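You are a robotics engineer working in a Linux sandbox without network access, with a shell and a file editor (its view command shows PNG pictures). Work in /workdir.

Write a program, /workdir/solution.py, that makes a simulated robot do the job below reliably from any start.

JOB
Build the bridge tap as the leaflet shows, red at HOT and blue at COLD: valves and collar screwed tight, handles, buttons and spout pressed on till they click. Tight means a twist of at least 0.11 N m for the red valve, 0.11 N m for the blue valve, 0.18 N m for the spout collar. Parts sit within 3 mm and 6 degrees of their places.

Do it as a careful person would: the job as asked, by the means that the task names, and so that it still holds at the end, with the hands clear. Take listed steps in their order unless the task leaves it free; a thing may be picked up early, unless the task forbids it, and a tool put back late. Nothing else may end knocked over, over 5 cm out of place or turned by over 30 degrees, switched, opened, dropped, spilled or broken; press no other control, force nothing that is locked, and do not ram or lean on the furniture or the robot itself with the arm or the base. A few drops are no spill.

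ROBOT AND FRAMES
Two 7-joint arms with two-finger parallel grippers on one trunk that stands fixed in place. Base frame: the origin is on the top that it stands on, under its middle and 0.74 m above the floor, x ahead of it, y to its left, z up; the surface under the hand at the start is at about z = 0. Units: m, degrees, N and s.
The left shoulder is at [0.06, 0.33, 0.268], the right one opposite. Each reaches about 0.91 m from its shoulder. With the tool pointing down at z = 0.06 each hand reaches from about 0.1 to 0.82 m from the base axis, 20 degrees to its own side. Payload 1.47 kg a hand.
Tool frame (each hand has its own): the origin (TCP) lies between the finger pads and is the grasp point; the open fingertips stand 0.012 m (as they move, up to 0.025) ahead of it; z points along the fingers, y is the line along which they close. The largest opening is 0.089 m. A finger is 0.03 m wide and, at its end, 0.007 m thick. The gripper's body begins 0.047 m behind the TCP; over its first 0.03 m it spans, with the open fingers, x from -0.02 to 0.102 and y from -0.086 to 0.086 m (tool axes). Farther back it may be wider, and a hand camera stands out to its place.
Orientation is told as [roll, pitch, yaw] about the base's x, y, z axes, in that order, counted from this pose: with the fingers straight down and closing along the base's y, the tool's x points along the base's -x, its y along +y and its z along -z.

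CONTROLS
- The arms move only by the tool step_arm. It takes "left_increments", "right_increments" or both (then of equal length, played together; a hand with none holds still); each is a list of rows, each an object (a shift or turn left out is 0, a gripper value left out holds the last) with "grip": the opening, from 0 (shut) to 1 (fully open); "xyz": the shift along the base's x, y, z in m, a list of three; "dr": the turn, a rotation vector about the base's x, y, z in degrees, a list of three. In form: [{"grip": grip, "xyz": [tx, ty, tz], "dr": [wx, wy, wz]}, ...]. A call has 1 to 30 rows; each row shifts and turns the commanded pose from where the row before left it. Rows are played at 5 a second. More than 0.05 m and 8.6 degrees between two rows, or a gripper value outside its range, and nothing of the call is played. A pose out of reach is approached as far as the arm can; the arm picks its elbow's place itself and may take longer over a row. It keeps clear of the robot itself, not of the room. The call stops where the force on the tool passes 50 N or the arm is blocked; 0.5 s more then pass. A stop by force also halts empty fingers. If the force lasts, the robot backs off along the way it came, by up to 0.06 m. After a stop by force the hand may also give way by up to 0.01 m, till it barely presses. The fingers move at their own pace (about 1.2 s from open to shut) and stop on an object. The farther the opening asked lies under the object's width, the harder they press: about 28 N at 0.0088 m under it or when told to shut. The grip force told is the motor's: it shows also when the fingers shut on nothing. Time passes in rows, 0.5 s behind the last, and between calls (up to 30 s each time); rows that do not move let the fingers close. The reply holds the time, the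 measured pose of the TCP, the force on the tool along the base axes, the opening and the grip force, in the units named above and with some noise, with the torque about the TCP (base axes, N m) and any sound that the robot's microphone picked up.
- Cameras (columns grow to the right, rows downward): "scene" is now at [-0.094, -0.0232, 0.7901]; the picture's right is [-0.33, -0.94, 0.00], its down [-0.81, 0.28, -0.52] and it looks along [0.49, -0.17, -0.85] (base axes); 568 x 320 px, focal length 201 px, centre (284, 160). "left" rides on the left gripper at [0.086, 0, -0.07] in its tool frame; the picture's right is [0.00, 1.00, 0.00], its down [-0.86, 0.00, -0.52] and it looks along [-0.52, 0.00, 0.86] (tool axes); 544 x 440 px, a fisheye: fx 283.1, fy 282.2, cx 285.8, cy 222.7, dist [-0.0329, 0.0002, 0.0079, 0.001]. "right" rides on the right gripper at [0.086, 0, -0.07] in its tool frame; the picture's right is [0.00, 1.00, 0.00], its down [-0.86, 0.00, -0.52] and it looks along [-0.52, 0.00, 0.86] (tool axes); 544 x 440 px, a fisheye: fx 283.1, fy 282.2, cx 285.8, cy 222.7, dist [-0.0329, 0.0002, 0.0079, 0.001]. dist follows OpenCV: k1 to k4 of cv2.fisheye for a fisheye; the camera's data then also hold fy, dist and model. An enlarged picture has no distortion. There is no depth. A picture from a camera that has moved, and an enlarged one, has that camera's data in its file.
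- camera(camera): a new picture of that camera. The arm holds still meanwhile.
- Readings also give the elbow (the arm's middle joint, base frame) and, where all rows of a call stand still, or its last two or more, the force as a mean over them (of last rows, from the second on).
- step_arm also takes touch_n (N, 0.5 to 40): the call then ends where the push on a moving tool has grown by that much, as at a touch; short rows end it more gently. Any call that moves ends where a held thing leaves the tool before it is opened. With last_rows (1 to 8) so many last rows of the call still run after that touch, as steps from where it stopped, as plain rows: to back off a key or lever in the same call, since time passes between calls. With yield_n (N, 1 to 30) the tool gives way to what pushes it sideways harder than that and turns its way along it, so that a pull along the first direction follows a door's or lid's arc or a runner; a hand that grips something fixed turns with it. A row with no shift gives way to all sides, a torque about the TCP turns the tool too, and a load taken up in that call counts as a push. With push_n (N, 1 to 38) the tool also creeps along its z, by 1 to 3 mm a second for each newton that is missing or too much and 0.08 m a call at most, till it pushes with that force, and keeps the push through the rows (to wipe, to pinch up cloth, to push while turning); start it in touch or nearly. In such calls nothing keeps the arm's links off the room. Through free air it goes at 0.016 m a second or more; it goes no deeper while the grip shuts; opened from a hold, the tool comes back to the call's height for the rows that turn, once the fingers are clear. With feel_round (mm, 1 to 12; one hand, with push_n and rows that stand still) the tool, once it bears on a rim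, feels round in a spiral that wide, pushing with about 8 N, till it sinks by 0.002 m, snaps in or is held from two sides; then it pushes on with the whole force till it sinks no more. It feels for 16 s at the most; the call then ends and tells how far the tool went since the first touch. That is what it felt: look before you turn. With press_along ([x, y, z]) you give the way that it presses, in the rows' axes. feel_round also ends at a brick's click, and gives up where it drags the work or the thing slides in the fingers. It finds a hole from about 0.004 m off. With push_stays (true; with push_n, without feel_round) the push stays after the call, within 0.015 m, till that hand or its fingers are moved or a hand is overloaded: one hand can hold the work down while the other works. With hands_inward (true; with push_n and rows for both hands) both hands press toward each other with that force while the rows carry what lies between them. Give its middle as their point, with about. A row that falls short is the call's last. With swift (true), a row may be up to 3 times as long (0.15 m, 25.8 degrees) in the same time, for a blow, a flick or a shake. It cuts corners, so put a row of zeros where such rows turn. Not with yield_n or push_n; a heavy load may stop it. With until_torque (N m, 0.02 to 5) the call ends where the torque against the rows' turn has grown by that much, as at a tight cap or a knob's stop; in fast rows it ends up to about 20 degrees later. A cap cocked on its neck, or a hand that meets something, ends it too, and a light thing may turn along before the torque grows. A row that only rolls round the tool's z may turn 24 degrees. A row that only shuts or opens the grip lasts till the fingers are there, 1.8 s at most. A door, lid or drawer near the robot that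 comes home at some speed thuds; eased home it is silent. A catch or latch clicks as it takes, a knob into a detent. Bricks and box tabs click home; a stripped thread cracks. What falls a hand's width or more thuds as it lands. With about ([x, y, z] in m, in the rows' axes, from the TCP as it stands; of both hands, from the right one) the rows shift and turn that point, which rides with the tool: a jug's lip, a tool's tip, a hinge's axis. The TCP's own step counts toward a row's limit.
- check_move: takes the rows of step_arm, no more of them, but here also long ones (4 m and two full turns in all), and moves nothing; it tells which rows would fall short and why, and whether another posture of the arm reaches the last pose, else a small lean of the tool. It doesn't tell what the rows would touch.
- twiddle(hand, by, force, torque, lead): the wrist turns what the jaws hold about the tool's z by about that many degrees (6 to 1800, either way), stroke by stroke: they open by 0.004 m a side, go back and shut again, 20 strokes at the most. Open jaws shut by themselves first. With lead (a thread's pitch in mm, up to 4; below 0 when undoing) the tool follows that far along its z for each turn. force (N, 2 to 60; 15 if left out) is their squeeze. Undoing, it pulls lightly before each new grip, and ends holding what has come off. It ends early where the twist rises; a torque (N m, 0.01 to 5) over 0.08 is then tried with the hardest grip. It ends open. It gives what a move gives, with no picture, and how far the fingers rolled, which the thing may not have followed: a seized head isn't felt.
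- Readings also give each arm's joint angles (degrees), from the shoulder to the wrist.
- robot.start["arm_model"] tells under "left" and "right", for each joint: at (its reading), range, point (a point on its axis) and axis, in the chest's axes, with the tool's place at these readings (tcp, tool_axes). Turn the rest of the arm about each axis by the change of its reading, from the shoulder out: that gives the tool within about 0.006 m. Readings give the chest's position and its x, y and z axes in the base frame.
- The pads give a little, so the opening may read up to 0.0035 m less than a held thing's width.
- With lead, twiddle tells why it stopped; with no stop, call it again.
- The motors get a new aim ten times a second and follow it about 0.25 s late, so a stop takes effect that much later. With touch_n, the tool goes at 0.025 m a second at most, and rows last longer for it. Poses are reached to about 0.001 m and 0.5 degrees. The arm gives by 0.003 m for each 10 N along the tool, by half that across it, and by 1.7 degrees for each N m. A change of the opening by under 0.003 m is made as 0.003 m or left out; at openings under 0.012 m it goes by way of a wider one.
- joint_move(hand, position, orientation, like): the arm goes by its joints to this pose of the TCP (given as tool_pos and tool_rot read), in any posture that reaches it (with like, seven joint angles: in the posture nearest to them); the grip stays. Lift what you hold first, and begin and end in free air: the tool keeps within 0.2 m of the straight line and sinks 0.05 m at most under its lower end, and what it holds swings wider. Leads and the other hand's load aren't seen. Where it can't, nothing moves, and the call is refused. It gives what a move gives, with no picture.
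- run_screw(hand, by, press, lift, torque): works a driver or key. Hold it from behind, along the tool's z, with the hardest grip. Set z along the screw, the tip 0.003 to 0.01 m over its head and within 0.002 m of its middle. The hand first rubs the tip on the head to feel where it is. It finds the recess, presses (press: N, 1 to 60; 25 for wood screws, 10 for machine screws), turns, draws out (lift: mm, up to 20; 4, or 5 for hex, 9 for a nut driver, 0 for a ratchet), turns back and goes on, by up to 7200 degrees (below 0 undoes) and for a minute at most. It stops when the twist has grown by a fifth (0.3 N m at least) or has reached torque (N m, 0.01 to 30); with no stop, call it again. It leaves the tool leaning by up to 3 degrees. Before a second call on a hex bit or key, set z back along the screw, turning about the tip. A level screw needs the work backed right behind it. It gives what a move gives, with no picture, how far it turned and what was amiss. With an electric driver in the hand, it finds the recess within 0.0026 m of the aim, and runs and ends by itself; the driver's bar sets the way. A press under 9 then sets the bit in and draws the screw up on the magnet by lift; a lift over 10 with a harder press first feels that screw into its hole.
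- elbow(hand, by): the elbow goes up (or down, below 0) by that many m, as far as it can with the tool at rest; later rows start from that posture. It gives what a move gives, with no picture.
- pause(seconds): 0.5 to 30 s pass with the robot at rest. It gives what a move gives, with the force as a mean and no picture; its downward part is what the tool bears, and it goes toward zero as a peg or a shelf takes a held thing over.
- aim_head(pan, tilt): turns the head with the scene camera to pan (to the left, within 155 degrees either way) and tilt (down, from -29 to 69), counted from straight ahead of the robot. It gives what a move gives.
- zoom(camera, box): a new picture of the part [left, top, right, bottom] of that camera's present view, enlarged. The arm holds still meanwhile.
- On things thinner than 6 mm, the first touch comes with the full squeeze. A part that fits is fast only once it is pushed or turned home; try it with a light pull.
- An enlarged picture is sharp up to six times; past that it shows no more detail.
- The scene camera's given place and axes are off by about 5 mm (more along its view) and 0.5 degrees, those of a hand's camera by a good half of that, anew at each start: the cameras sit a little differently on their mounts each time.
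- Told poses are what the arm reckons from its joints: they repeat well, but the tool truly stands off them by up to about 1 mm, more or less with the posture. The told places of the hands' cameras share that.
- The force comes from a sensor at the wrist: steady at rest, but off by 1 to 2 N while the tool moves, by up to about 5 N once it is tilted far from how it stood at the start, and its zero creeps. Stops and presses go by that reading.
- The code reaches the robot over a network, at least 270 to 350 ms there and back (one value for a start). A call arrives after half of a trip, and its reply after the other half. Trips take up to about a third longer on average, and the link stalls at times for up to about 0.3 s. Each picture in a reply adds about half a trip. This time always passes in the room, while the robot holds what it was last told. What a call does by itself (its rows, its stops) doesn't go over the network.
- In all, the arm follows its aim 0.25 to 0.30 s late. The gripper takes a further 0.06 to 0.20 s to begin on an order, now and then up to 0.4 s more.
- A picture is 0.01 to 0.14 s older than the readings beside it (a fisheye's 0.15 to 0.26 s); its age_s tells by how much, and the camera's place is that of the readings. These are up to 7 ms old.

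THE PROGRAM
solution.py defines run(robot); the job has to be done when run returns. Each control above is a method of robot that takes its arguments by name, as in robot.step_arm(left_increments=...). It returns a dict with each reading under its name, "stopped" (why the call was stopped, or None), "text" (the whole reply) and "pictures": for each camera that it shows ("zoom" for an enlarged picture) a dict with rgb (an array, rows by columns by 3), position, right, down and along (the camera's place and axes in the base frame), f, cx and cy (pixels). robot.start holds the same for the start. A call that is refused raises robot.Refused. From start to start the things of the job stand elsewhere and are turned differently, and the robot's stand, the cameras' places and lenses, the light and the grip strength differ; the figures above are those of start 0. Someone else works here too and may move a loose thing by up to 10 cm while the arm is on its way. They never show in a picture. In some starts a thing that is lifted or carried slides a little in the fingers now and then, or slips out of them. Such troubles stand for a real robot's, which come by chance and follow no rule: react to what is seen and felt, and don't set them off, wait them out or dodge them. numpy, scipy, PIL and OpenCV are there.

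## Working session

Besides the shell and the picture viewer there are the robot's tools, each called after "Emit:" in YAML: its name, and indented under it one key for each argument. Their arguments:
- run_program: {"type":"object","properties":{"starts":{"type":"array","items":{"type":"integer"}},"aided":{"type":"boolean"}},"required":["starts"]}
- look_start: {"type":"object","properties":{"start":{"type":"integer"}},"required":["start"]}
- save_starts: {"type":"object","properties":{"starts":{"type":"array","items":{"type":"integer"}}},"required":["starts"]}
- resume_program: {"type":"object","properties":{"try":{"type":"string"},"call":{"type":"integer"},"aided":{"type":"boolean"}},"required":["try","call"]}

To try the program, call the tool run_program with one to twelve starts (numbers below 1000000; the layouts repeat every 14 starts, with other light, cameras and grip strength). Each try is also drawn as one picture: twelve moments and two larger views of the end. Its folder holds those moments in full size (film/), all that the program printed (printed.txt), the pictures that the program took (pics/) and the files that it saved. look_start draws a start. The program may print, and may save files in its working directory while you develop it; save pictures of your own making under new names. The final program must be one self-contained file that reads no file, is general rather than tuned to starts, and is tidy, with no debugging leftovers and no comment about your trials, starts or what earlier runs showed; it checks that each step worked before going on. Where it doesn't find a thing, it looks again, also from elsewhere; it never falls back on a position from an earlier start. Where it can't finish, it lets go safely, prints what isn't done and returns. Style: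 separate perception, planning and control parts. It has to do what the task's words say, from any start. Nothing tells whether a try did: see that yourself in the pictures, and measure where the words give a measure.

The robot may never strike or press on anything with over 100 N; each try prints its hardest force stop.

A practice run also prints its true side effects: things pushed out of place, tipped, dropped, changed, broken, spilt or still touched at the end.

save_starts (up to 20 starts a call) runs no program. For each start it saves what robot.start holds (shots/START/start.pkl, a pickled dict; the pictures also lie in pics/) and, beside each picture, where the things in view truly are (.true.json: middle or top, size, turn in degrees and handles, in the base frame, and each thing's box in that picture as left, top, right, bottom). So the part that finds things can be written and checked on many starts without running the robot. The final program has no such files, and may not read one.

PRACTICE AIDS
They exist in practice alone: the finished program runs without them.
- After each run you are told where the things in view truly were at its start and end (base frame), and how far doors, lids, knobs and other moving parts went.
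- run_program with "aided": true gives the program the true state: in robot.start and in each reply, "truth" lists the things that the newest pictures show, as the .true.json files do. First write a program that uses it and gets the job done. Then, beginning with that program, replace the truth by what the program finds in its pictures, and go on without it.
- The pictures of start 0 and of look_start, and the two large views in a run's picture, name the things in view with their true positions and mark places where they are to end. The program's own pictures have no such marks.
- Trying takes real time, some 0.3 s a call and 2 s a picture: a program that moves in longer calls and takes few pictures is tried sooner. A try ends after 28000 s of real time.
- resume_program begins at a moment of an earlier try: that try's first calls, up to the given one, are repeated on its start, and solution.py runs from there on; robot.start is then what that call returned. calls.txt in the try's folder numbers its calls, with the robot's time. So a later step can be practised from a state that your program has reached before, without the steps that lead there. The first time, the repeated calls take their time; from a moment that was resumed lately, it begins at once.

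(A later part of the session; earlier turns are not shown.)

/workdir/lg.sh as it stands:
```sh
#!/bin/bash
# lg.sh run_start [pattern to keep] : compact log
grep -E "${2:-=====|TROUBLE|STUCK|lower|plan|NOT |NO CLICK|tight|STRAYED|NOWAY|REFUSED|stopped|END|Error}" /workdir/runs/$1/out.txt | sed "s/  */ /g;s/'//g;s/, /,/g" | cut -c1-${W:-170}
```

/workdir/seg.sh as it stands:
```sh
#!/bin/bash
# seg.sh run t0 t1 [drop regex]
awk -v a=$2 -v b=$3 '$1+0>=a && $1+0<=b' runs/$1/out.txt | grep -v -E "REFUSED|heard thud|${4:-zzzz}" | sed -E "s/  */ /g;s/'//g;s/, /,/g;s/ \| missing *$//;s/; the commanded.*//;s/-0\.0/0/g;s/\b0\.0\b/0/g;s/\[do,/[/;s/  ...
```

```bash
cd /workdir && for s in 30 37 40 31 48 52; do echo "== $s"; W=200 ./lg.sh 031_start$s "TROUBLE|STUCK|NO PLAN|DRAG|NOT |NO CLICK|STRAYED|NOWAY|END|Error|swivel|let go|reconsider"; done
```

```text
== 30
 106.8 let go [373.5 -158.3 12.0] tilt 90 lowest -0.1
 145.4 TROUBLE the red valve slipped out of the fingers [do,bring,insert,carry,send,travel,follow,<genexpr>,swing,checked] call 81
 372.9 TROUBLE the blue valve slipped out of the fingers [do,bring,put_down,carry,send,travel,follow,<genexpr>,swing,checked] call 203
 442.1 let go [334.1 -77.6 12.1] tilt 90 lowest 0.1
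1467.5 NO CLICK from z [232.0] by [0.5 0.4 -7.7]
1516.3 swivel 1.9 -> 1.9
1516.3 NOWAY [ 16. -44. 1. 131. 9. 116. -69.] [-85. -15. 0. 105. 0. 88. 0.] 15.4s [0.0228 0.0064]
1516.3 END troubles 2 MB [622,310] cpu 225
== 37
 73.7 NO PLAN [163.8 -66.9 12.1] 6.0s
 73.7 DRAG [163.8 -66.9 12.1]
 157.3 let go [404.2 -98.7 12.0] tilt 90 lowest -0.0
 361.1 let go [404.4 -98.5 11.8] tilt 90 lowest -0.3
 673.2 TROUBLE the valve shroud slipped out of the fingers [do,bring,insert,carry,send,travel,follow,<genexpr>,swing,checked] call 376
 729.3 reconsider [57,58,59] valve shroud tilt 0 -> (tilt 0,[533.1 -535.0 15.5],1.50) 1.9s
 751.3 reconsider [60] valve shroud tilt 0 -> (tilt 0,[532.5 -536.1 15.5],1.50) 0.4s
 960.9 NO CLICK from z [177.6] by [-0.2 -0.3 -7.9]
1445.0 NOT THERE
1466.6 NOT THERE
1486.7 NOT THERE
1514.0 NOT THERE
1559.4 NOT THERE
1606.5 NOT THERE
1650.1 NOT THERE
1693.2 NOT THERE
1693.2 TROUBLE the swan neck spout could not be picked up [do,bring] call 889
1718.2 NOWAY [ 9. -30. -5. 141. -35. 74. 106.] [ -97. -23. 7. 136. 36. 71. -104.] 14.9s [0.0142 0.0144]
1736.8 reconsider [127,128] swan neck spout tilt 2 -> None 3.0s
1760.9 NOWAY [ 8. -9. -10. 120. -24. 92. 138.] [-102. -17. 5. 116. 32. 85. -101.] 14.7s [0.0149 0.0223]
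1760.9 reconsider [134,135] swan neck spout tilt 1 -> None 2.0s
1790.3 NOWAY [ 9. -31. -4. 142. -35. 75. 106.] [ -97. -22. 7. 135. 36. 71. -104.] 14.1s [0.0142 0.0147]
1808.2 reconsider [138,139] swan neck spout tilt 2 -> None 2.9s
1827.4 NOWAY [ 12. -23. -6. 118. -22. 109. 139.] [-105. -26. 3. 124. 32. 89. -105.] 15.2s [0.0187 0.0218]
1846.7 reconsider [145,146] swan neck spout tilt 2 -> None 1.9s
1869.9 NOWAY [ 12. -15. -14. 126. -25. 92. 139.] [ -94. -15. 8. 130. 36. 68. -102.] 15.6s [0.0195 0.0143]
1869.9 reconsider [152,153] swan neck spout tilt 2 -> None 1.9s
1905.6 NOWAY [ 11. 2. -14. 109. -23. 91. 135.] [ -90. -8. 3. 119. 23. 90. -136.] 17.0s [0.0189 0.0097]
1926.8 reconsider [159,160] swan neck spout tilt 2 -> None 2.6s
1946.0 NOWAY [ 11. 4. -16. 106. -22. 91. 134.] [ -90. -10. 3. 122. 23. 90. -136.] 16.3s [0.0197 0.0099]
1966.2 reconsider [166,167] swan neck spout tilt 1 -> None 3.0s
1973.8 TROUBLE the swan neck spout was not found [do,bring,locate] call 1002
1999.4 NOWAY [ 14. -13. -15. 124. -25. 92. 139.] [-100. -13. 5. 114. 32. 84. -100.] 11.9s [0.0201 0.0231]
2015.3 reconsider [174,175] swan neck spout tilt 2 -> None 2.7s
2038.7 NOWAY [ 11. -45. -6. 151. -36. 81. 105.] [-93. -28. 11. 131. 29. 54. -49.] 15.3s [0.0154 0.0079]
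2038.7 reconsider [181,182] swan neck spout tilt 1 -> None 2.1s
2068.9 NOWAY [ 9. -27. -6. 139. -35. 74. 106.] [ -98. -26. 7. 138. 36. 72. -105.] 14.5s [0.0139 0.0149]
2087.3 reconsider [185,186] swan neck spout tilt 1 -> None 2.8s
2111.9 NOWAY [ -2. -22. -2. 133. -24. 91. 135.] [-94. -25. 13. 129. 29. 53. -48.] 14.1s [0.0005 0.0103]
2111.9 reconsider [192,193] swan neck spout tilt 1 -> (tilt 0,[374.6 -596.5 123.2],1.50) 2.7s
2148.8 reconsider [194] swan neck spout tilt 0 -> None 0.3s
2148.8 NOT THERE
2175.8 reconsider [197,198,199] swan neck spout tilt 0 -> None 5.1s
2213.5 reconsider [205,206,207] swan neck spout tilt 0 -> None 4.4s
2246.1 reconsider [213,214,215] swan neck spout tilt 1 -> None 4.1s
2285.0 reconsider [221,222,223] swan neck spout tilt 2 -> None 4.4s
2320.3 reconsider [229,230,231] swan neck spout tilt 1 -> None 4.4s
2356.1 reconsider [237,238,239] swan neck spout tilt 0 -> None 4.1s
2394.2 reconsider [245,246,247] swan neck spout tilt 1 -> None 4.5s
2394.2 TROUBLE the swan neck spout was not found [do,bring,locate] call 1208
2440.3 reconsider [251,252,253] swan neck spout tilt 2 -> None 4.1s
2465.6 NOWAY [ 3. -12. -5. 123. -23. 91. 137.] [-101. -15. 5. 115. 32. 85. -101.] 15.8s [0.0086 0.022 ]
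2485.4 reconsider [259,260] swan neck spout tilt 1 -> None 2.8s
2509.7 NOWAY [ 8. -37. -4. 146. -34. 77. 105.] [ -95. -17. 8. 131. 36. 69. -102.] 17.2s [0.0139 0.0138]
2509.7 reconsider [266,267] swan neck spout tilt 2 -> None 2.8s
2544.7 NOWAY [ 8. -28. -5. 140. -35. 74. 106.] [ -98. -24. 7. 137. 36. 72. -104.] 15.5s [0.0144 0.0139]
2563.8 reconsider [273,274] swan neck spout tilt 2 -> None 2.7s
2586.6 NOWAY [ -3. -22. -2. 133. -24. 91. 135.] [-94. -25. 13. 128. 29. 53. -48.] 14.0s [0.0015 0.0089]
2586.6 reconsider [280,281] swan neck spout tilt 1 -> None 2.7s
2627.3 reconsider [287,288,289] swan neck spout tilt 1 -> None 4.1s
2648.6 NOWAY [ 13. -22. -6. 118. -22. 109. 140.] [-105. -26. 3. 124. 32. 90. -105.] 15.7s [0.0202 0.0209]
2668.3 reconsider [295,296] swan neck spout tilt 2 -> None 2.6s
2668.3 TROUBLE the swan neck spout was not found [do,bring,locate] call 1330
2696.9 NOWAY [ 9. -38. -4. 147. -34. 78. 106.] [-106. -33. 2. 129. 31. 93. -105.] 12.0s [0.0133 0.0162]
2716.0 reconsider [300,301] swan neck spout tilt 1 -> None 2.8s
2742.1 NOWAY [ 14. -9. -15. 120. -24. 92. 139.] [-102. -17. 5. 116. 32. 85. -101.] 12.0s [0.0203 0.0226]
2742.1 reconsider [307,308] swan neck spout tilt 1 -> None 1.8s
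2770.9 NOWAY [ 9. -38. -4. 146. -34. 78. 105.] [-106. -34. 2. 129. 31. 93. -105.] 14.8s [0.0124 0.0159]
2791.2 reconsider [314,315] swan neck spout tilt 0 -> None 2.1s
2809.4 NOWAY [ 15. -18. -4. 117. -32. 88. 104.] [-105. -29. 3. 126. 32. 91. -105.] 13.6s [0.0214 0.0191]
2827.9 reconsider [321,322] swan neck spout tilt 1 -> None 2.5s
2855.9 reconsider [328,329,330] swan neck spout tilt 2 -> None 3.8s
2875.9 NOWAY [ 18. -32. -2. 128. -31. 94. 107.] [-101. -16. 5. 116. 32. 85. -101.] 15.3s [0.0238 0.0226]
2896.0 reconsider [336,337] swan neck spout tilt 1 -> None 2.5s
2917.9 NOWAY [ 13. -26. -16. 134. -28. 94. 139.] [-86. -22. 10. 127. 25. 50. -43.] 14.5s [0.0186 0.0028]
2917.9 reconsider [343,344] swan neck spout tilt 2 -> None 2.6s
2917.9 TROUBLE the swan neck spout was not found [do,bring,locate] call 1451
2968.7 reconsider [348,349,350] swan neck spout tilt 1 -> None 3.8s
2993.6 NOWAY [ 4. -24. -7. 134. -25. 92. 136.] [-94. -24. 15. 128. 29. 53. -47.] 13.5s [0.0096 0.0105]
2993.6 reconsider [356,357] swan neck spout tilt 1 -> None 2.5s
3029.2 NOWAY [ 7. -45. -3. 151. -34. 79. 103.] [-92. -28. 10. 131. 29. 54. -49.] 12.4s [0.0126 0.0075]
3029.2 reconsider [363,364] swan neck spout tilt 2 -> None 2.0s
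3061.1 NOWAY [ 16. -21. -4. 120. -32. 88. 105.] [-105. -27. 3. 124. 32. 90. -105.] 14.5s [0.0241 0.0217]
3080.6 reconsider [370,371] swan neck spout tilt 2 -> None 2.3s
3103.9 NOWAY [ 3. -16. -5. 127. -24. 91. 137.] [ -94. -15. 8. 129. 36. 68. -101.] 12.6s [0.0091 0.0148]
3103.9 reconsider [377,378] swan neck spout tilt 1 -> None 2.2s
3136.8 NOWAY [ -2. -22. -2. 133. -24. 91. 135.] [-94. -25. 14. 128. 29. 53. -48.] 13.2s [0.0029 0.0104]
3136.8 reconsider [384,385] swan neck spout tilt 2 -> (tilt 0,[373.0 -598.2 123.2],1.50) 2.6s
3173.6 reconsider [386] swan neck spout tilt 0 -> None 0.3s
3173.6 NOT THERE
3208.5 reconsider [389,390,391] swan neck spout tilt 0 -> None 3.7s
3239.9 reconsider [397,398,399] swan neck spout tilt 0 -> None 4.1s
3276.5 reconsider [405,406,407] swan neck spout tilt 1 -> None 3.7s
3314.7 reconsider [413,414,415] swan neck spout tilt 2 -> None 3.3s
3348.3 reconsider [421,422,423] swan neck spout tilt 2 -> None 3.9s
3384.8 reconsider [429,430,431] swan neck spout tilt 1 -> None 3.7s
3421.1 reconsider [437,438,439] swan neck spout tilt 1 -> None 3.2s
3421.1 TROUBLE the swan neck spout was not found [do,bring,locate] call 1695
3456.7 NOWAY [ 8. -24. -6. 137. -35. 72. 106.] [-105. -26. 3. 124. 32. 89. -104.] 13.1s [0.0142 0.021 ]
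3473.5 reconsider [443,444] swan neck spout tilt 1 -> None 2.4s
3491.4 NOWAY [ 10. -24. -8. 136. -36. 73. 106.] [-105. -27. 3. 124. 32. 90. -105.] 14.8s [0.0171 0.0207]
3511.4 reconsider [450,451] swan neck spout tilt 2 -> None 2.2s
3535.9 NOWAY [ 13. -12. -14. 123. -24. 92. 139.] [-100. -14. 5. 114. 32. 84. -99.] 10.9s [0.021 0.0208]
3535.9 reconsider [457,458] swan neck spout tilt 1 -> None 1.9s
3565.8 NOWAY [ 11. 2. -15. 109. -23. 91. 135.] [ -95. -7. 1. 104. 21. 107. -137.] 12.6s [0.02 0.0149]
3582.4 reconsider [464,465] swan neck spout tilt 0 -> None 2.6s
3599.8 NOWAY [ 10. 8. -16. 102. -22. 91. 132.] [-102. -16. 5. 116. 32. 85. -101.] 13.4s [0.0184 0.0222]
3617.3 reconsider [471,472] swan neck spout tilt 1 -> None 2.2s
3635.6 NOWAY [ 8. 10. -16. 99. -22. 91. 130.] [ -93. 4. 2. 91. 22. 107. -134.] 13.3s [0.0174 0.0121]
3653.0 reconsider [478,479] swan neck spout tilt 2 -> None 2.5s
3675.4 NOWAY [ 10. -16. -12. 127. -25. 92. 139.] [ -94. -15. 8. 129. 36. 68. -101.] 13.0s [0.0175 0.0138]
3675.4 reconsider [485,486] swan neck spout tilt 2 -> None 2.3s
3675.4 TROUBLE the swan neck spout was not found [do,bring,locate] call 1809
3719.6 NOWAY [ 12. -12. -13. 123. -24. 92. 139.] [-100. -14. 5. 114. 32. 84. -100.] 13.9s [0.0177 0.0227]
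3719.6 reconsider [490,491] swan neck spout tilt 1 -> None 2.6s
3756.9 NOWAY [ 7. -10. -9. 122. -24. 91. 138.] [-101. -16. 5. 115. 32. 85. -101.] 10.7s [0.0126 0.0231]
3756.9 reconsider [497,498] swan neck spout tilt 2 -> None 2.3s
3785.5 NOWAY [ 8. -25. -5. 137. -35. 73. 106.] [-105. -26. 3. 123. 32. 89. -104.] 11.9s [0.0127 0.0219]
3800.8 reconsider [504,505] swan neck spout tilt 1 -> None 2.2s
3820.6 NOWAY [ 13. -19. -3. 118. -31. 87. 104.] [-106. -29. 3. 126. 31. 91. -105.] 11.9s [0.0188 0.0201]
3838.8 reconsider [511,512] swan neck spout tilt 1 -> None 1.9s
3858.3 NOWAY [ 16. 2. -20. 109. -22. 91. 135.] [ -90. -8. 3. 119. 23. 90. -136.] 11.1s [0.0246 0.0105]
3873.6 reconsider [518,519] swan neck spout tilt 2 -> None 1.8s
3894.9 NOWAY [ 17. -25. -19. 133. -29. 95. 140.] [-94. -24. 15. 127. 29. 52. -47.] 12.9s [0.0236 0.0104]
3894.9 reconsider [525,526] swan neck spout tilt 2 -> None 1.7s
3929.9 NOWAY [ 18. -18. -18. 128. -27. 93. 140.] [-89. -9. -2. 110. 31. 82. -96.] 10.9s [0.0244 0.0098]
3929.9 reconsider [532,533] swan neck spout tilt 1 -> None 1.8s
3929.9 TROUBLE the swan neck spout was not found [do,bring,locate] call 1920
3966.9 NOWAY [ 6. -17. -6. 131. -36. 70. 104.] [ -95. -18. 8. 132. 36. 69. -102.] 14.5s [0.0125 0.0137]
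3984.9 reconsider [537,538] swan neck spout tilt 1 -> None 2.6s
4005.8 NOWAY [ 5. -15. -7. 130. -36. 69. 103.] [ -96. -20. 7. 134. 36. 70. -103.] 14.2s [0.0116 0.0141]
4025.0 reconsider [544,545] swan neck spout tilt 2 -> None 2.2s
4051.8 reconsider [551,552,553] swan neck spout tilt 1 -> None 3.5s
4069.6 NOWAY [ 15. -19. -5. 118. -32. 88. 104.] [-106. -29. 3. 126. 31. 91. -105.] 14.7s [0.0232 0.0192]
4089.8 reconsider [559,560] swan neck spout tilt 0 -> None 2.3s
4108.9 NOWAY [ 18. 4. -23. 107. -22. 90. 134.] [ -95. -10. 0. 106. 21. 107. -137.] 15.4s [0.0281 0.0153]
4128.3 reconsider [566,567] swan neck spout tilt 2 -> None 3.1s
4149.2 NOWAY [ 16. 6. -22. 105. -21. 91. 132.] [-100. -14. 5. 114. 32. 84. -100.] 13.7s [0.0267 0.0216]
4166.8 reconsider [573,574] swan neck spout tilt 1 -> None 2.5s
4194.8 reconsider [580,581,582] swan neck spout tilt 2 -> None 3.5s
4194.8 TROUBLE the swan neck spout was not found [do,bring,locate] call 2041
4202.5 NOWAY [ 2. 32. -37. 76. -12. 85. 105.] [-95. -15. 0. 105. 0. 88. 0.] 14.7s [0.0082 0.0148]
4202.5 END troubles 10 MB [622,401] cpu 1667
== 40
 131.6 let go [364.7 -48.5 12.3] tilt 90 lowest 0.3
 361.1 let go [383.7 -148.5 10.6] tilt 90 lowest -1.5
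 399.4 TROUBLE the blue valve did not come between the fingers as it should [do,bring,pick] call 219
 950.5 NO CLICK from z [178.6] by [-0.1 -0.6 -5.1]
1155.0 TROUBLE the blue index button at COLD does not sit right [do,bring,insert,check] call 643
1531.3 swivel 0.3 -> 0.3
1531.3 NOWAY [ 20. -40. -2. 134. 4. 102. 19.] [-80. -15. 0. 105. 0. 88. 0.] 13.0s [ 0.0282 -0.0022]
1531.3 END troubles 2 MB [622,327] cpu 197
== 31
 139.7 let go [479.9 -222.4 12.5] tilt 90 lowest 0.5
 376.0 let go [307.9 -475.3 12.0] tilt 90 lowest -0.1
 827.7 TROUBLE the cross handle slipped out of the fingers [do,bring,pick,glide,move,play,checked] call 451
 881.6 reconsider [66,67,68] cross handle tilt 0 -> (tilt 0,[175.8 34.0 11.0],1.50) 1.7s
 893.1 reconsider [69] cross handle tilt 0 -> (tilt 0,[176.7 33.4 11.0],1.50) 0.3s
1371.0 NOT THERE
1442.5 swivel 2.4 -> 2.4
1450.7 END troubles 1 MB [622,324] cpu 130
== 48
 112.4 let go [345.6 112.5 11.1] tilt 90 lowest -0.9
 297.3 TROUBLE the right hand fell short [do,bring,pick,creep] call 170
1214.7 swivel 0.3 -> 0.3
1221.6 END troubles 1 MB [622,310] cpu 147
== 52
 272.2 let go [376.0 101.9 11.9] tilt 90 lowest -0.2
1168.4 swivel -0.3 -> -0.3
1177.0 END troubles 0 MB [622,176] cpu 118
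```

View /workdir/runs/031_start37/film.png

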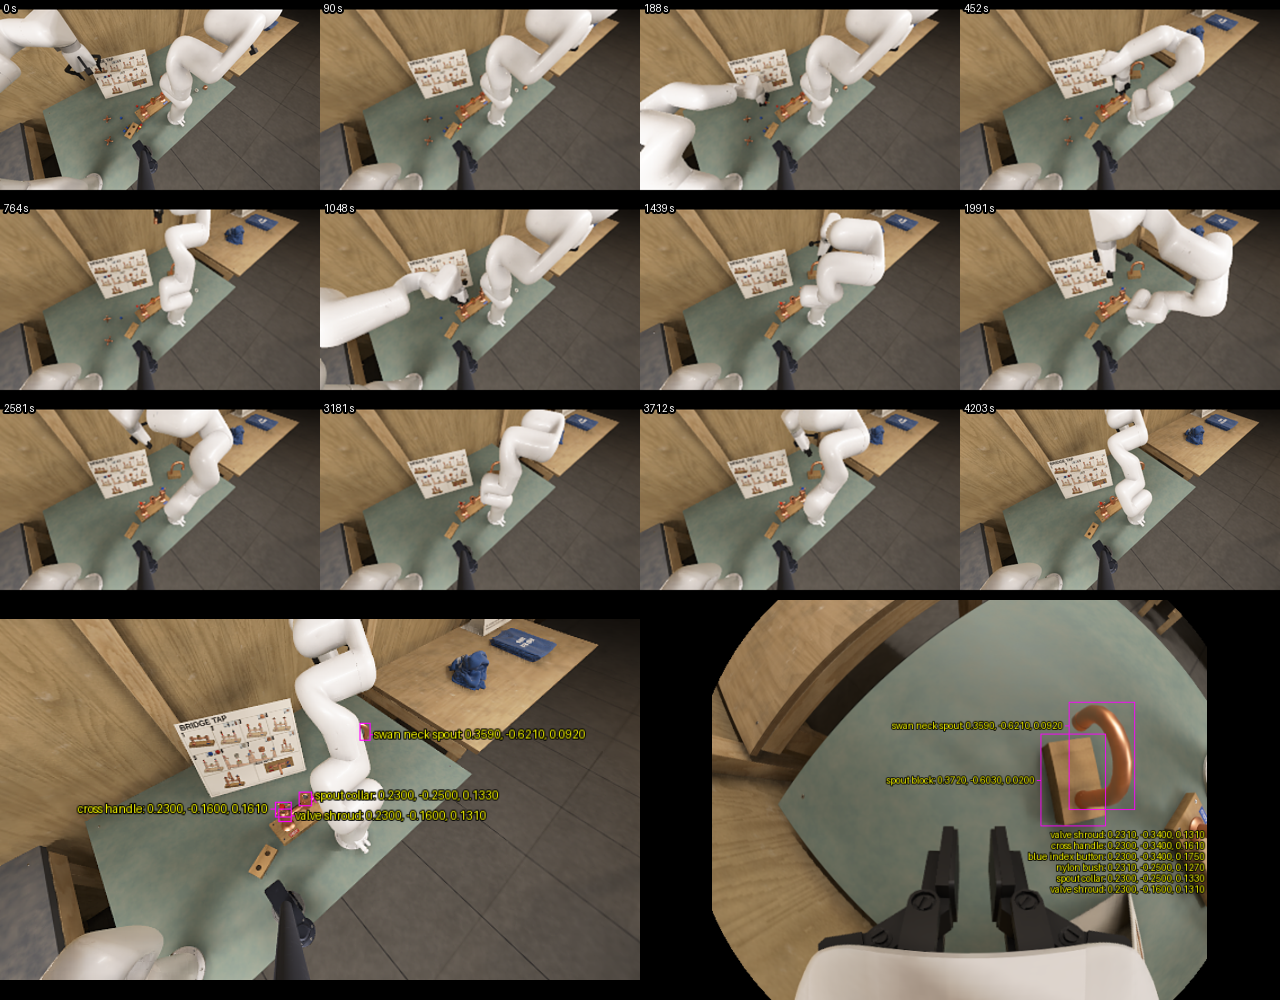

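```bash
cd /workdir && W=170 ./seg.sh 031_start37 1395 1560; echo; W=170 ./seg.sh 031_start31 1340 1400; cat src/d_zfind.py
```

```text
1417.0 tight after 1071 M [0.01 0.41 0.6 ] F [-1.4 -3. 1. ] 0.0408 right
1421.5 align 108 [-0.4 -1.2] -> [230.9 -250.1] yaw 0.00 rise -0.6 share 0.49
1421.5 on_seat 108 [0 -0.1 -0.3][0 0 0] 0.71 0.17
1421.5 ===== swan neck spout call 818 [622,197]
1432.5 view 109 spout 1.56
1432.5 plan [361.0 -619.6 92.3] tilt 1 right direct cost 1.1 gap 34.0 lean 14/15 
1445.0 view 110 
1445.0 NOT THERE
1454.0 view 111 spout 1.61
1454.0 plan [360.2 -622.5 91.7] tilt 2 right direct cost 1.1 gap 34.0 lean 13/15 
1466.6 view 112 
1466.6 NOT THERE
1474.7 view 113 spout 1.55
1474.7 plan [361.3 -622.0 91.4] tilt 2 right direct cost 1.0 gap 34.0 lean 13/15 
1486.7 view 114 
1486.7 NOT THERE
1494.8 view 115 spout 1.54
1494.8 plan [361.9 -621.3 92.6] tilt 1 right direct cost 1.0 gap 34.0 lean 14/15 
1514.0 view 116 
1514.0 NOT THERE
1522.0 view 117 spout 1.52
1522.0 plan [361.6 -621.8 92.0] tilt 2 right direct cost 1.0 gap 34.0 lean 13/15 
1559.4 view 118 
1559.4 NOT THERE

1347.9 tight after 1079 M [08 0.2 0.44] F [-4.1 0.3 0.6] 0.0403 right
1351.7 align 103 [-0.9 -2.0] -> [339.7 -298.6] yaw 45.26 rise -1.2 share 0.62
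1351.7 on_seat 103 [0.1 0.1 0.3][-0.3 0.3 0] 0.82 0.17
1351.7 ===== swan neck spout call 765 [622,324]
1358.9 view 104 spout 1.53
1358.9 plan [618.5 -562.5 92.6] tilt 1 right direct cost 1.0 gap 34.0 lean 14/15 
1371.0 view 105 
1371.0 NOT THERE
1379.2 view 106 spout 1.52
1379.2 plan [618.9 -562.0 93.0] tilt 1 right direct cost 1.0 gap 34.0 lean 15/15 
1391.5 view 107 spout 1.62
1391.5 again [-0.8 1.3 0][0.5 0.5 1.4]
def grown(mask, pixels):
    return cv2.dilate(mask, np.ones((2 * int(pixels + 0.5) + 1,) * 2, np.uint8)) > 0


class Evidence:
    """What a view shows of each colour that neither the table nor the things known so far account for."""

    def __init__(self, view, table, things=()):
        self.view, self.things, self.explained = view, [], view.likeness[..., 0].copy()
        top = Shape([Prism(rectangle(*np.outer(table.half - 0.015, (-1, 1)).ravel() / MM), -1, 0)], 1)
        self.open = ~view.blind & (silhouette(view, top, table.place) > 0)
        self.open[[0, -1]] = self.open[:, [0, -1]] = False
        for shape, place in view.screens:
            self.open &= ~grown(silhouette(view, shape, place), 0.001 * view.scale(place[:3, 3]))
        self.gains = view.likeness - self.explained[..., None]
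        self.gains[~self.open] = 0
        for thing in things:
            self.add(thing)

    def add(self, thing):
        """Accounts for a thing. Others may stand before its wooden parts, or be hidden behind it."""
        view, shape = self.view, thing.kind.shape
        for colour in shape.colours:
            mask = silhouette(view, shape, thing.place, colour=colour)
            at = np.nonzero(grown(mask, (0.0015 + 0.015 * shape.radius) * view.scale(thing.middle)) & self.open)
            likeness = view.likeness[at]
            own = np.sqrt(likeness[:, COLOURS.index(colour)]) if colour == "wood" else 1
            self.explained[at] = np.maximum(self.explained[at], own)
            self.gains[at] = np.maximum(likeness - self.explained[at][:, None], 0)
        self.things.append(thing)

    def gain(self, points, colours, shifts=np.zeros(3)):
        """How much better these colours would explain the picture at these points, moved by each of the shifts."""
        view = self.view
        lens = view.camera[:3, :3] @ np.array([[view.f, 0, 0], [0, view.f, 0], [*(view.centre + 0.5), 1]])
        a, b = np.float32((points - view.eye) @ lens), np.float32(shifts @ lens)[..., None, :]
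        depth = np.maximum(a[..., 2] + b[..., 2], 0.005)
        column, row = (np.clip((a[..., k] + b[..., k]) / depth, 0, view.size[k] - 1).astype(np.int32) for k in (0, 1))
        return np.float32(self.gains.ravel()[(row * view.size[0] + column) * len(COLOURS) + colours])

    def near(self, points, kind):
        """Which points appear close to unexplained pixels of a kind's main colour."""
        view, colour = self.view, np.bincount(kind.shape.skin[2]).argmax()
        step = 1 + int(0.0015 * view.f / view.eye[2])
        blur = 1 + int(kind.shape.radius * view.f / view.eye[2] / step)
        news = cv2.blur(np.maximum(np.float32(self.gains[::step, ::step, colour]), 0), (blur, blur))
        pixels = view.project(points)
        return view.shows(pixels) & (view.read(news, np.minimum(pixels / step, np.array(news.shape[::-1]) - 1)) > 0.08)


def floor_under(points, kind, upright, things):
    """The height at which a thing of a kind would rest at each of these points."""
    floor = np.zeros(len(points))
    for thing in things:
        top = thing.kind.shape.pieces[0]
        if top.colour == "wood" and kind.holds:
            over = top.holds(apply(inverse(thing.place), points * (1, 1, 0) + UP * top.high / 2), 0)
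            floor[over] = thing.kind.hole[2] if upright and kind.bed is thing.kind else top.high
    return floor


def settled(shape, T, floor):
    """A pose moved up or down till the shape rests at a height."""
    return raised(T, floor - (shape.cloud @ T[2, :3]).min() - T[2, 3])


def shown(view, shape, T, stride):
    """The surface samples of a shape that face a view, their colours, and the areas that they present to it."""
    points, normals, colours, area = shape.skin
    points, eye = points[::stride], apply(inverse(T), view.eye)
    nearness = np.linalg.norm(eye - shape.middle) / np.linalg.norm(eye - points, axis=1)
    areas = (unit(eye - points) * normals[::stride]).sum(1) * nearness ** 2 * area * stride
    index = np.flatnonzero(areas > 0)
    index = index[~shape.hides(points[index], eye)]
    return points[index], colours[::stride][index], areas[index]


def spacing_of(kind):
    """How closely the table is searched for a kind of thing."""
    return float(np.clip(kind.shape.radius / 12, 0.004, 0.02))


def sharpened(evidences, thing):
    """A thing slid and turned a little, to where it explains most."""
    shape, T = thing.kind.shape, thing.place
    pivot, swings = pose(shape.middle), (0, -1, 1, -2, 2) if abs(T[2, 2]) < 0.7 or thing.kind.period else (0,)
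    steps = np.array(list(itertools.product(range(-2, 3), range(-2, 3), [0], [0], [0], swings)), float)
    steps[:, 5] *= 1.5 / shape.radius
    for size in (0.7, 0.35, 0.18):
        poses, gains = nudged(T @ pivot, steps * size * spacing_of(thing.kind)) @ inverse(pivot), 0
        for evidence in evidences:
            points, colours, areas = shown(evidence.view, shape, T, 1)
            gains = gains + evidence.gain(apply(poses, points), colours) @ areas
        T = poses[gains.argmax()]
    return Thing(thing.kind, T)


def holes_for(kind, things):
    """The places where a thing of a kind can stand in one of these things."""
    holes = [apply(thing.place @ turned(UP, turn), thing.kind.hole)
             for thing in things if thing.kind is kind.bed for turn in (0, 180)]
    return np.reshape(holes, (-1, 3))


def rest_poses(kind, tilt, roll, pitch):
    """The poses, about a pitch apart round the vertical, in which a thing rests so on the table at the origin."""
    rest = spin((0, 1, 0), tilt) @ spin(UP, roll)
    rest = settled(kind.shape, pose(-rest @ kind.shape.middle * (tilt != 0), rest), 0)
    period = 360 if tilt % 180 else kind.period
    return [turned(UP, yaw) @ rest for yaw in np.linspace(0, period, max(1, round(period / pitch)), endpoint=False)]


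def sightings(evidences, kind, rests, table, bases):
    """Rough poses at which a thing of a kind would explain much, each with the area that it would."""
    points, normals, colours, area = kind.shape.skin
    spacing, found = spacing_of(kind), []
    grid = table.cells(spacing)
    for tilt, roll in rests:
        poses = rest_poses(kind, tilt, roll, np.degrees(1.3 * spacing / kind.shape.radius) + 5)
        rest, cells = poses[0], grid + UP * floor_under(grid, kind, False, bases)[:, None]
        if kind.bed and tilt == 0:
            cells = np.vstack([holes_for(kind, bases), cells[:0 if kind is SPOUT else None]])
        middles = cells + UP * apply(rest, kind.shape.middle)[2]
        cells = cells[np.any([evidence.near(middles, kind) for evidence in evidences], axis=0)]
        some = np.flatnonzero(normals @ rest[2, :3] > -0.4)[::9]
        gains, whole = np.zeros((2, len(poses), len(cells)))
        for evidence in evidences:
            sight = np.float32(unit(evidence.view.eye - cells) * area * 9)
            for k, T in enumerate(poses):
                facing = np.maximum(sight @ np.float32(T[:3, :3] @ normals[some].T), 0)
                gains[k] += (evidence.gain(apply(T, points[some]), colours[some], cells) * facing).sum(1)
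                whole[k] = np.maximum(whole[k], facing.sum(1))
        gains[gains < (0.1 if usual(Thing(kind, rest)) else 0.3) * whole] = 0
        for _ in range(8):
            if gains.max(initial=0) > 0:
                k, cell = np.unravel_index(gains.argmax(), gains.shape)
                found.append((gains[k, cell], Thing(kind, shifted(poses[k], cells[cell]))))
                gains[:, np.linalg.norm(cells - cells[cell], axis=1) < min(0.6 * kind.shape.radius, 0.05)] = 0
    return sorted(found, key=lambda sighting: -sighting[0])


def resting(thing, T, floor):
    """The place function for a thing that rests at a height and may slide, turn and rock."""
    kind, axis = thing.kind, T[:3, 2]
    lying = abs(axis[2]) < 0.7
    turns = [UP * np.degrees(0.003 / kind.shape.radius)] if lying or kind.period else []
    if lying and kind is not SPOUT:
        turns += [unit(np.cross(UP, axis)) * 4] + [axis * 15] * (kind.period > 0)
    elif kind.bed and not lying:
        turns += [(1.5, 0, 0), (0, 1.5, 0)]
    place, count = freed(T, np.eye(3)[:2] * 0.003, turns, kind.shape.middle)
    return (lambda numbers: settled(kind.shape, place(numbers), floor)), count


def refined(views, thing, others, slacks=()):
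    """A thing moved from a rough pose to where its edges are in the views, after a search as wide as each slack."""
    shape, T, screens = thing.kind.shape, thing.place, [other.screen for other in others]
    floor = floor_under(T[None, :3, 3], thing.kind, T[2, 2] > 0.7, others)[0]
    for slack in slacks:
        offsets = np.linspace(-slack, slack, 11)
        steps = np.array(list(itertools.product(offsets, offsets, [0], [0], [0], offsets / shape.radius)))
        T = best_supported([Trace(view, shape, T, screens, most=100) for view in views], nudged(T, steps), slack / 8)
    for reaches in ((0.004, 0.003, 0.002), (0.002, 0.0012, 0.0008)):
        traces = [Trace(view, shape, T, screens, most=150) for view in views]
        T = fit(traces, *resting(thing, T, floor), reaches)[0]
    return Thing(thing.kind, T)


def propped(thing, others):
    """Whether a thing can stay as it is: the spout stands only in a hole of its block."""
    misses = np.linalg.norm(holes_for(thing.kind, others) - thing.place[:3, 3], axis=1)
    return thing.kind is not SPOUT or thing.place[2, 2] < 0.7 or misses.min(initial=1) < 0.01


@dataclass
class Rating:
    """How a view bears out a thing.

    seen is the share of it in sight, colour and edges tell how well these agree, clear is the share
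    of its surroundings that is accounted for, and news the share of it that nothing else explains.
    """
    seen: float = 0.0
    colour: float = 0.0
    edges: float = 0.0
    clear: float = 0.0
    news: float = 0.0
    area: float = 0.0

    @property
    def fair(self):
        return self.seen > 0.4 and self.edges > 0.38 and (self.colour > 0.5 or self.colour > 0.35 and self.edges > 0.55)

    @property
    def good(self):
        return self.fair and self.news > 0.12

    @property
    def sure(self):
        return self.good and self.seen > 0.85 and self.clear > 0.75 and self.edges > 0.45

    @property
    def merit(self):
        return self.news * self.area * self.edges ** 2 * self.clear


def rate(evidence, thing):
    view, screens = evidence.view, [other.screen for other in evidence.things]
    points, colours, areas = shown(view, *thing.screen, 3)
    index, trace = unhidden(view, apply(thing.place, points), screens), Trace(view, *thing.screen, screens, most=150)
    if len(index) == 0 or len(trace) < 10:
        return Rating()
    points, colours, weights = apply(thing.place, points[index]), colours[index], areas[index]
    likeness = view.read(view.likeness, view.project(points))[np.arange(len(index)), colours]
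    rim, normals = trace.drawn(thing.place)
    halo = np.vstack([rim + normals * side * 0.003 * trace.scale for side in (-1, 1)])
    mask = silhouette(view, *thing.screen)
    inside = [view.read(mask, halo + off * 0.002 * trace.scale) for off in np.vstack([np.eye(2), -np.eye(2)])]
    halo = halo[~np.any(inside, axis=0) & view.read(evidence.open, halo)]
    return Rating(weights.sum() / areas.sum(), weights @ likeness / weights.sum(),
                  trace.support(thing.place, 0.0006).mean(),
                  np.mean(view.read(evidence.explained, halo) > 0.25) if len(halo) else 1.0,
                  weights @ evidence.gain(points, colours) / weights.sum(), weights.sum())


def usual(thing):
    """Whether a thing rests as it was set out, and not as it may after a fall."""
    return thing.place[2, 2] > 0.7 or not thing.kind.falls


def winners(evidence, guesses):
    """Lets rough guesses compete for the unexplained pixels; gives those that hold."""
    queue, won = [(0.8 * gain, thing, None) for gain, thing in guesses], []
    while queue:
        _, thing, rivals = queue.pop(max(range(len(queue)), key=lambda k: queue[k][0]))
        if rivals is None:
            points, colours, areas = shown(evidence.view, *thing.screen, 7)
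            if evidence.gain(apply(thing.place, points), colours) @ areas <= 0.1 * areas.sum():
                continue
            thing = refined([evidence.view], sharpened([evidence], thing), evidence.things)
        rating = rate(evidence, thing) if propped(thing, evidence.things) else Rating()
        if rating.good and rivals == len(won):
            thing.trust = rating.sure + rating.seen * rating.edges * rating.clear
            evidence.add(thing)
            won.append(thing)
        elif rating.good:
            queue.append((rating.merit * (1 if usual(thing) else 0.7), thing, len(won)))
    return won


def slid(evidence, thing, slack):
    """A thing slid level, by up to a slack, to where it explains most in a view; and the area that it explains."""
    offsets = np.linspace(-slack, slack, 17)
    shifts = np.array(list(itertools.product(offsets, offsets, [0])))
    points, colours, areas = shown(evidence.view, *thing.screen, 3)
    gains = evidence.gain(apply(thing.place, points), colours, shifts) @ areas
    return Thing(thing.kind, shifted(thing.place, shifts[gains.argmax()])), gains.max()


def snapped(evidence, thing):
    """A thing slid level and turned a little about the vertical, till it lies on the edges in a view."""
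    shape, T, screens = thing.kind.shape, thing.place, [other.screen for other in evidence.things]
    steps = np.array(list(itertools.product(range(-7, 8), range(-7, 8), [0], [0], [0], np.arange(-2, 3) / shape.radius)))
    trace, pivot = Trace(evidence.view, shape, T, screens, most=100), pose(shape.middle)
    T = best_supported([trace], nudged(T @ pivot, steps * MM) @ inverse(pivot), 0.0007,
                       0.01 * len(trace) * np.linalg.norm(steps[:, :2], axis=1))
    for reaches in ((0.002, 0.0012), (0.0012, 0.0008, 0.0005)):
        place = freed(T, np.eye(3)[:2] * 0.002, [UP * np.degrees(0.0008 / shape.radius)], shape.middle)
        T = fit([Trace(evidence.view, shape, T, screens)], *place, reaches)[0]
    return Thing(thing.kind, T)


def likely_poses(evidences, kind, near):
    """The ways in which a thing of a kind may rest near a point; each as a list of the thing as each view has it."""
    foot = near * (1, 1, 0) + UP * floor_under(near[None], kind, False, evidences[0].things)
    for tilt, roll in kind.rests + kind.falls:
        things = [Thing(kind, shifted(T, foot - apply(T, kind.shape.middle) * (1, 1, 0)))
                  for T in rest_poses(kind, tilt, roll, 10)]
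        found = [[slid(evidence, thing, 0.01 + kind.shape.radius / 8) for evidence in evidences] for thing in things]
        gains = np.array([sum(gain for _, gain in row) for row in found])
        peaks = np.flatnonzero((gains >= np.roll(gains, 1)) & (gains >= np.roll(gains, -1)))
        for k in peaks[np.argsort(-gains[peaks])][:3]:
            yield [snapped(evidence, thing) for evidence, (thing, _) in zip(evidences, found[k])]


def examined(evidences, thing):
    """A thing that may have fallen, as it rests by views from several sides; or None if they do not bear it out."""
    options = [(things, [rate(*pair) for pair in zip(evidences, things)])
               for things in likely_poses(evidences, thing.kind, thing.middle)]
    things, ratings = max(options, key=lambda option: sum(rating.merit for rating in option[1]))
    good = [(evidence.view.eye, one) for evidence, one, rating in zip(evidences, things, ratings) if rating.fair]
    if not good:
        return None
    middle = np.mean([one.middle for _, one in good], axis=0)
    across = np.array([np.eye(3) - np.outer(*[unit(one.middle - eye)] * 2) for eye, one in good])
    crossing = np.linalg.solve(across.sum(0) + 0.01 * np.eye(3),
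                               sum(A @ (one.middle - middle) for A, (_, one) in zip(across, good)))
    best = things[np.argmax([rating.merit for rating in ratings])]
    return Thing(thing.kind, shifted(best.place, middle + crossing * (abs(crossing[2]) > 0.004) - best.middle), 1.5)


def strays(evidence, kind, table):
    """A fallen thing of a kind, found by its edges where its colour is left unexplained; as a list of one or none."""
    tried = []
    for _, guess in sightings([evidence], kind, kind.rests + kind.falls, table, evidence.things):
        if len(tried) < 4 and all(apart(guess.middle, point) > 0.01 for point in tried):
            tried.append(guess.middle)
            thing = examined([evidence], guess)
            if thing and rate(evidence, thing).good and propped(thing, evidence.things):
                thing.trust = 0.7
                evidence.add(thing)
                return [thing]
    return []


def labelled(views, tap):
    """The tap's pose with its labels on the -x side, and the sign of y at HOT; 0 if they cannot be read."""
    spots = np.array(list(itertools.product(np.linspace(-7, 7, 6), np.linspace(-18, 18, 12), [0]))) * MM
    readings = []
    for T, hot in itertools.product((tap.place, tap.place @ turned(UP, 180)), (1, -1)):
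        score = 0.0
        for view, (side, colour) in itertools.product(views, ((hot, "red"), (-hot, "blue"))):
            points = apply(T, spots + LABEL * (1, side, 1))
            pixels = view.project(points[unhidden(view, points, [tap.screen])])
            score += view.read(view.likeness, pixels)[:, COLOURS.index(colour)].sum() / len(spots)
        readings.append((score, T, hot))
    second, best = sorted(readings, key=lambda reading: reading[0])[-2:]
    return best[1], best[2] * (best[0] > 0.25 + 2 * second[0])
```

```bash
cd /workdir && export OMP_NUM_THREADS=1 OPENBLAS_NUM_THREADS=1 && python3 rp.py 031_start37 109 110 112 031_start31 105 107 031_start37 127
```

```text
(no output)
```

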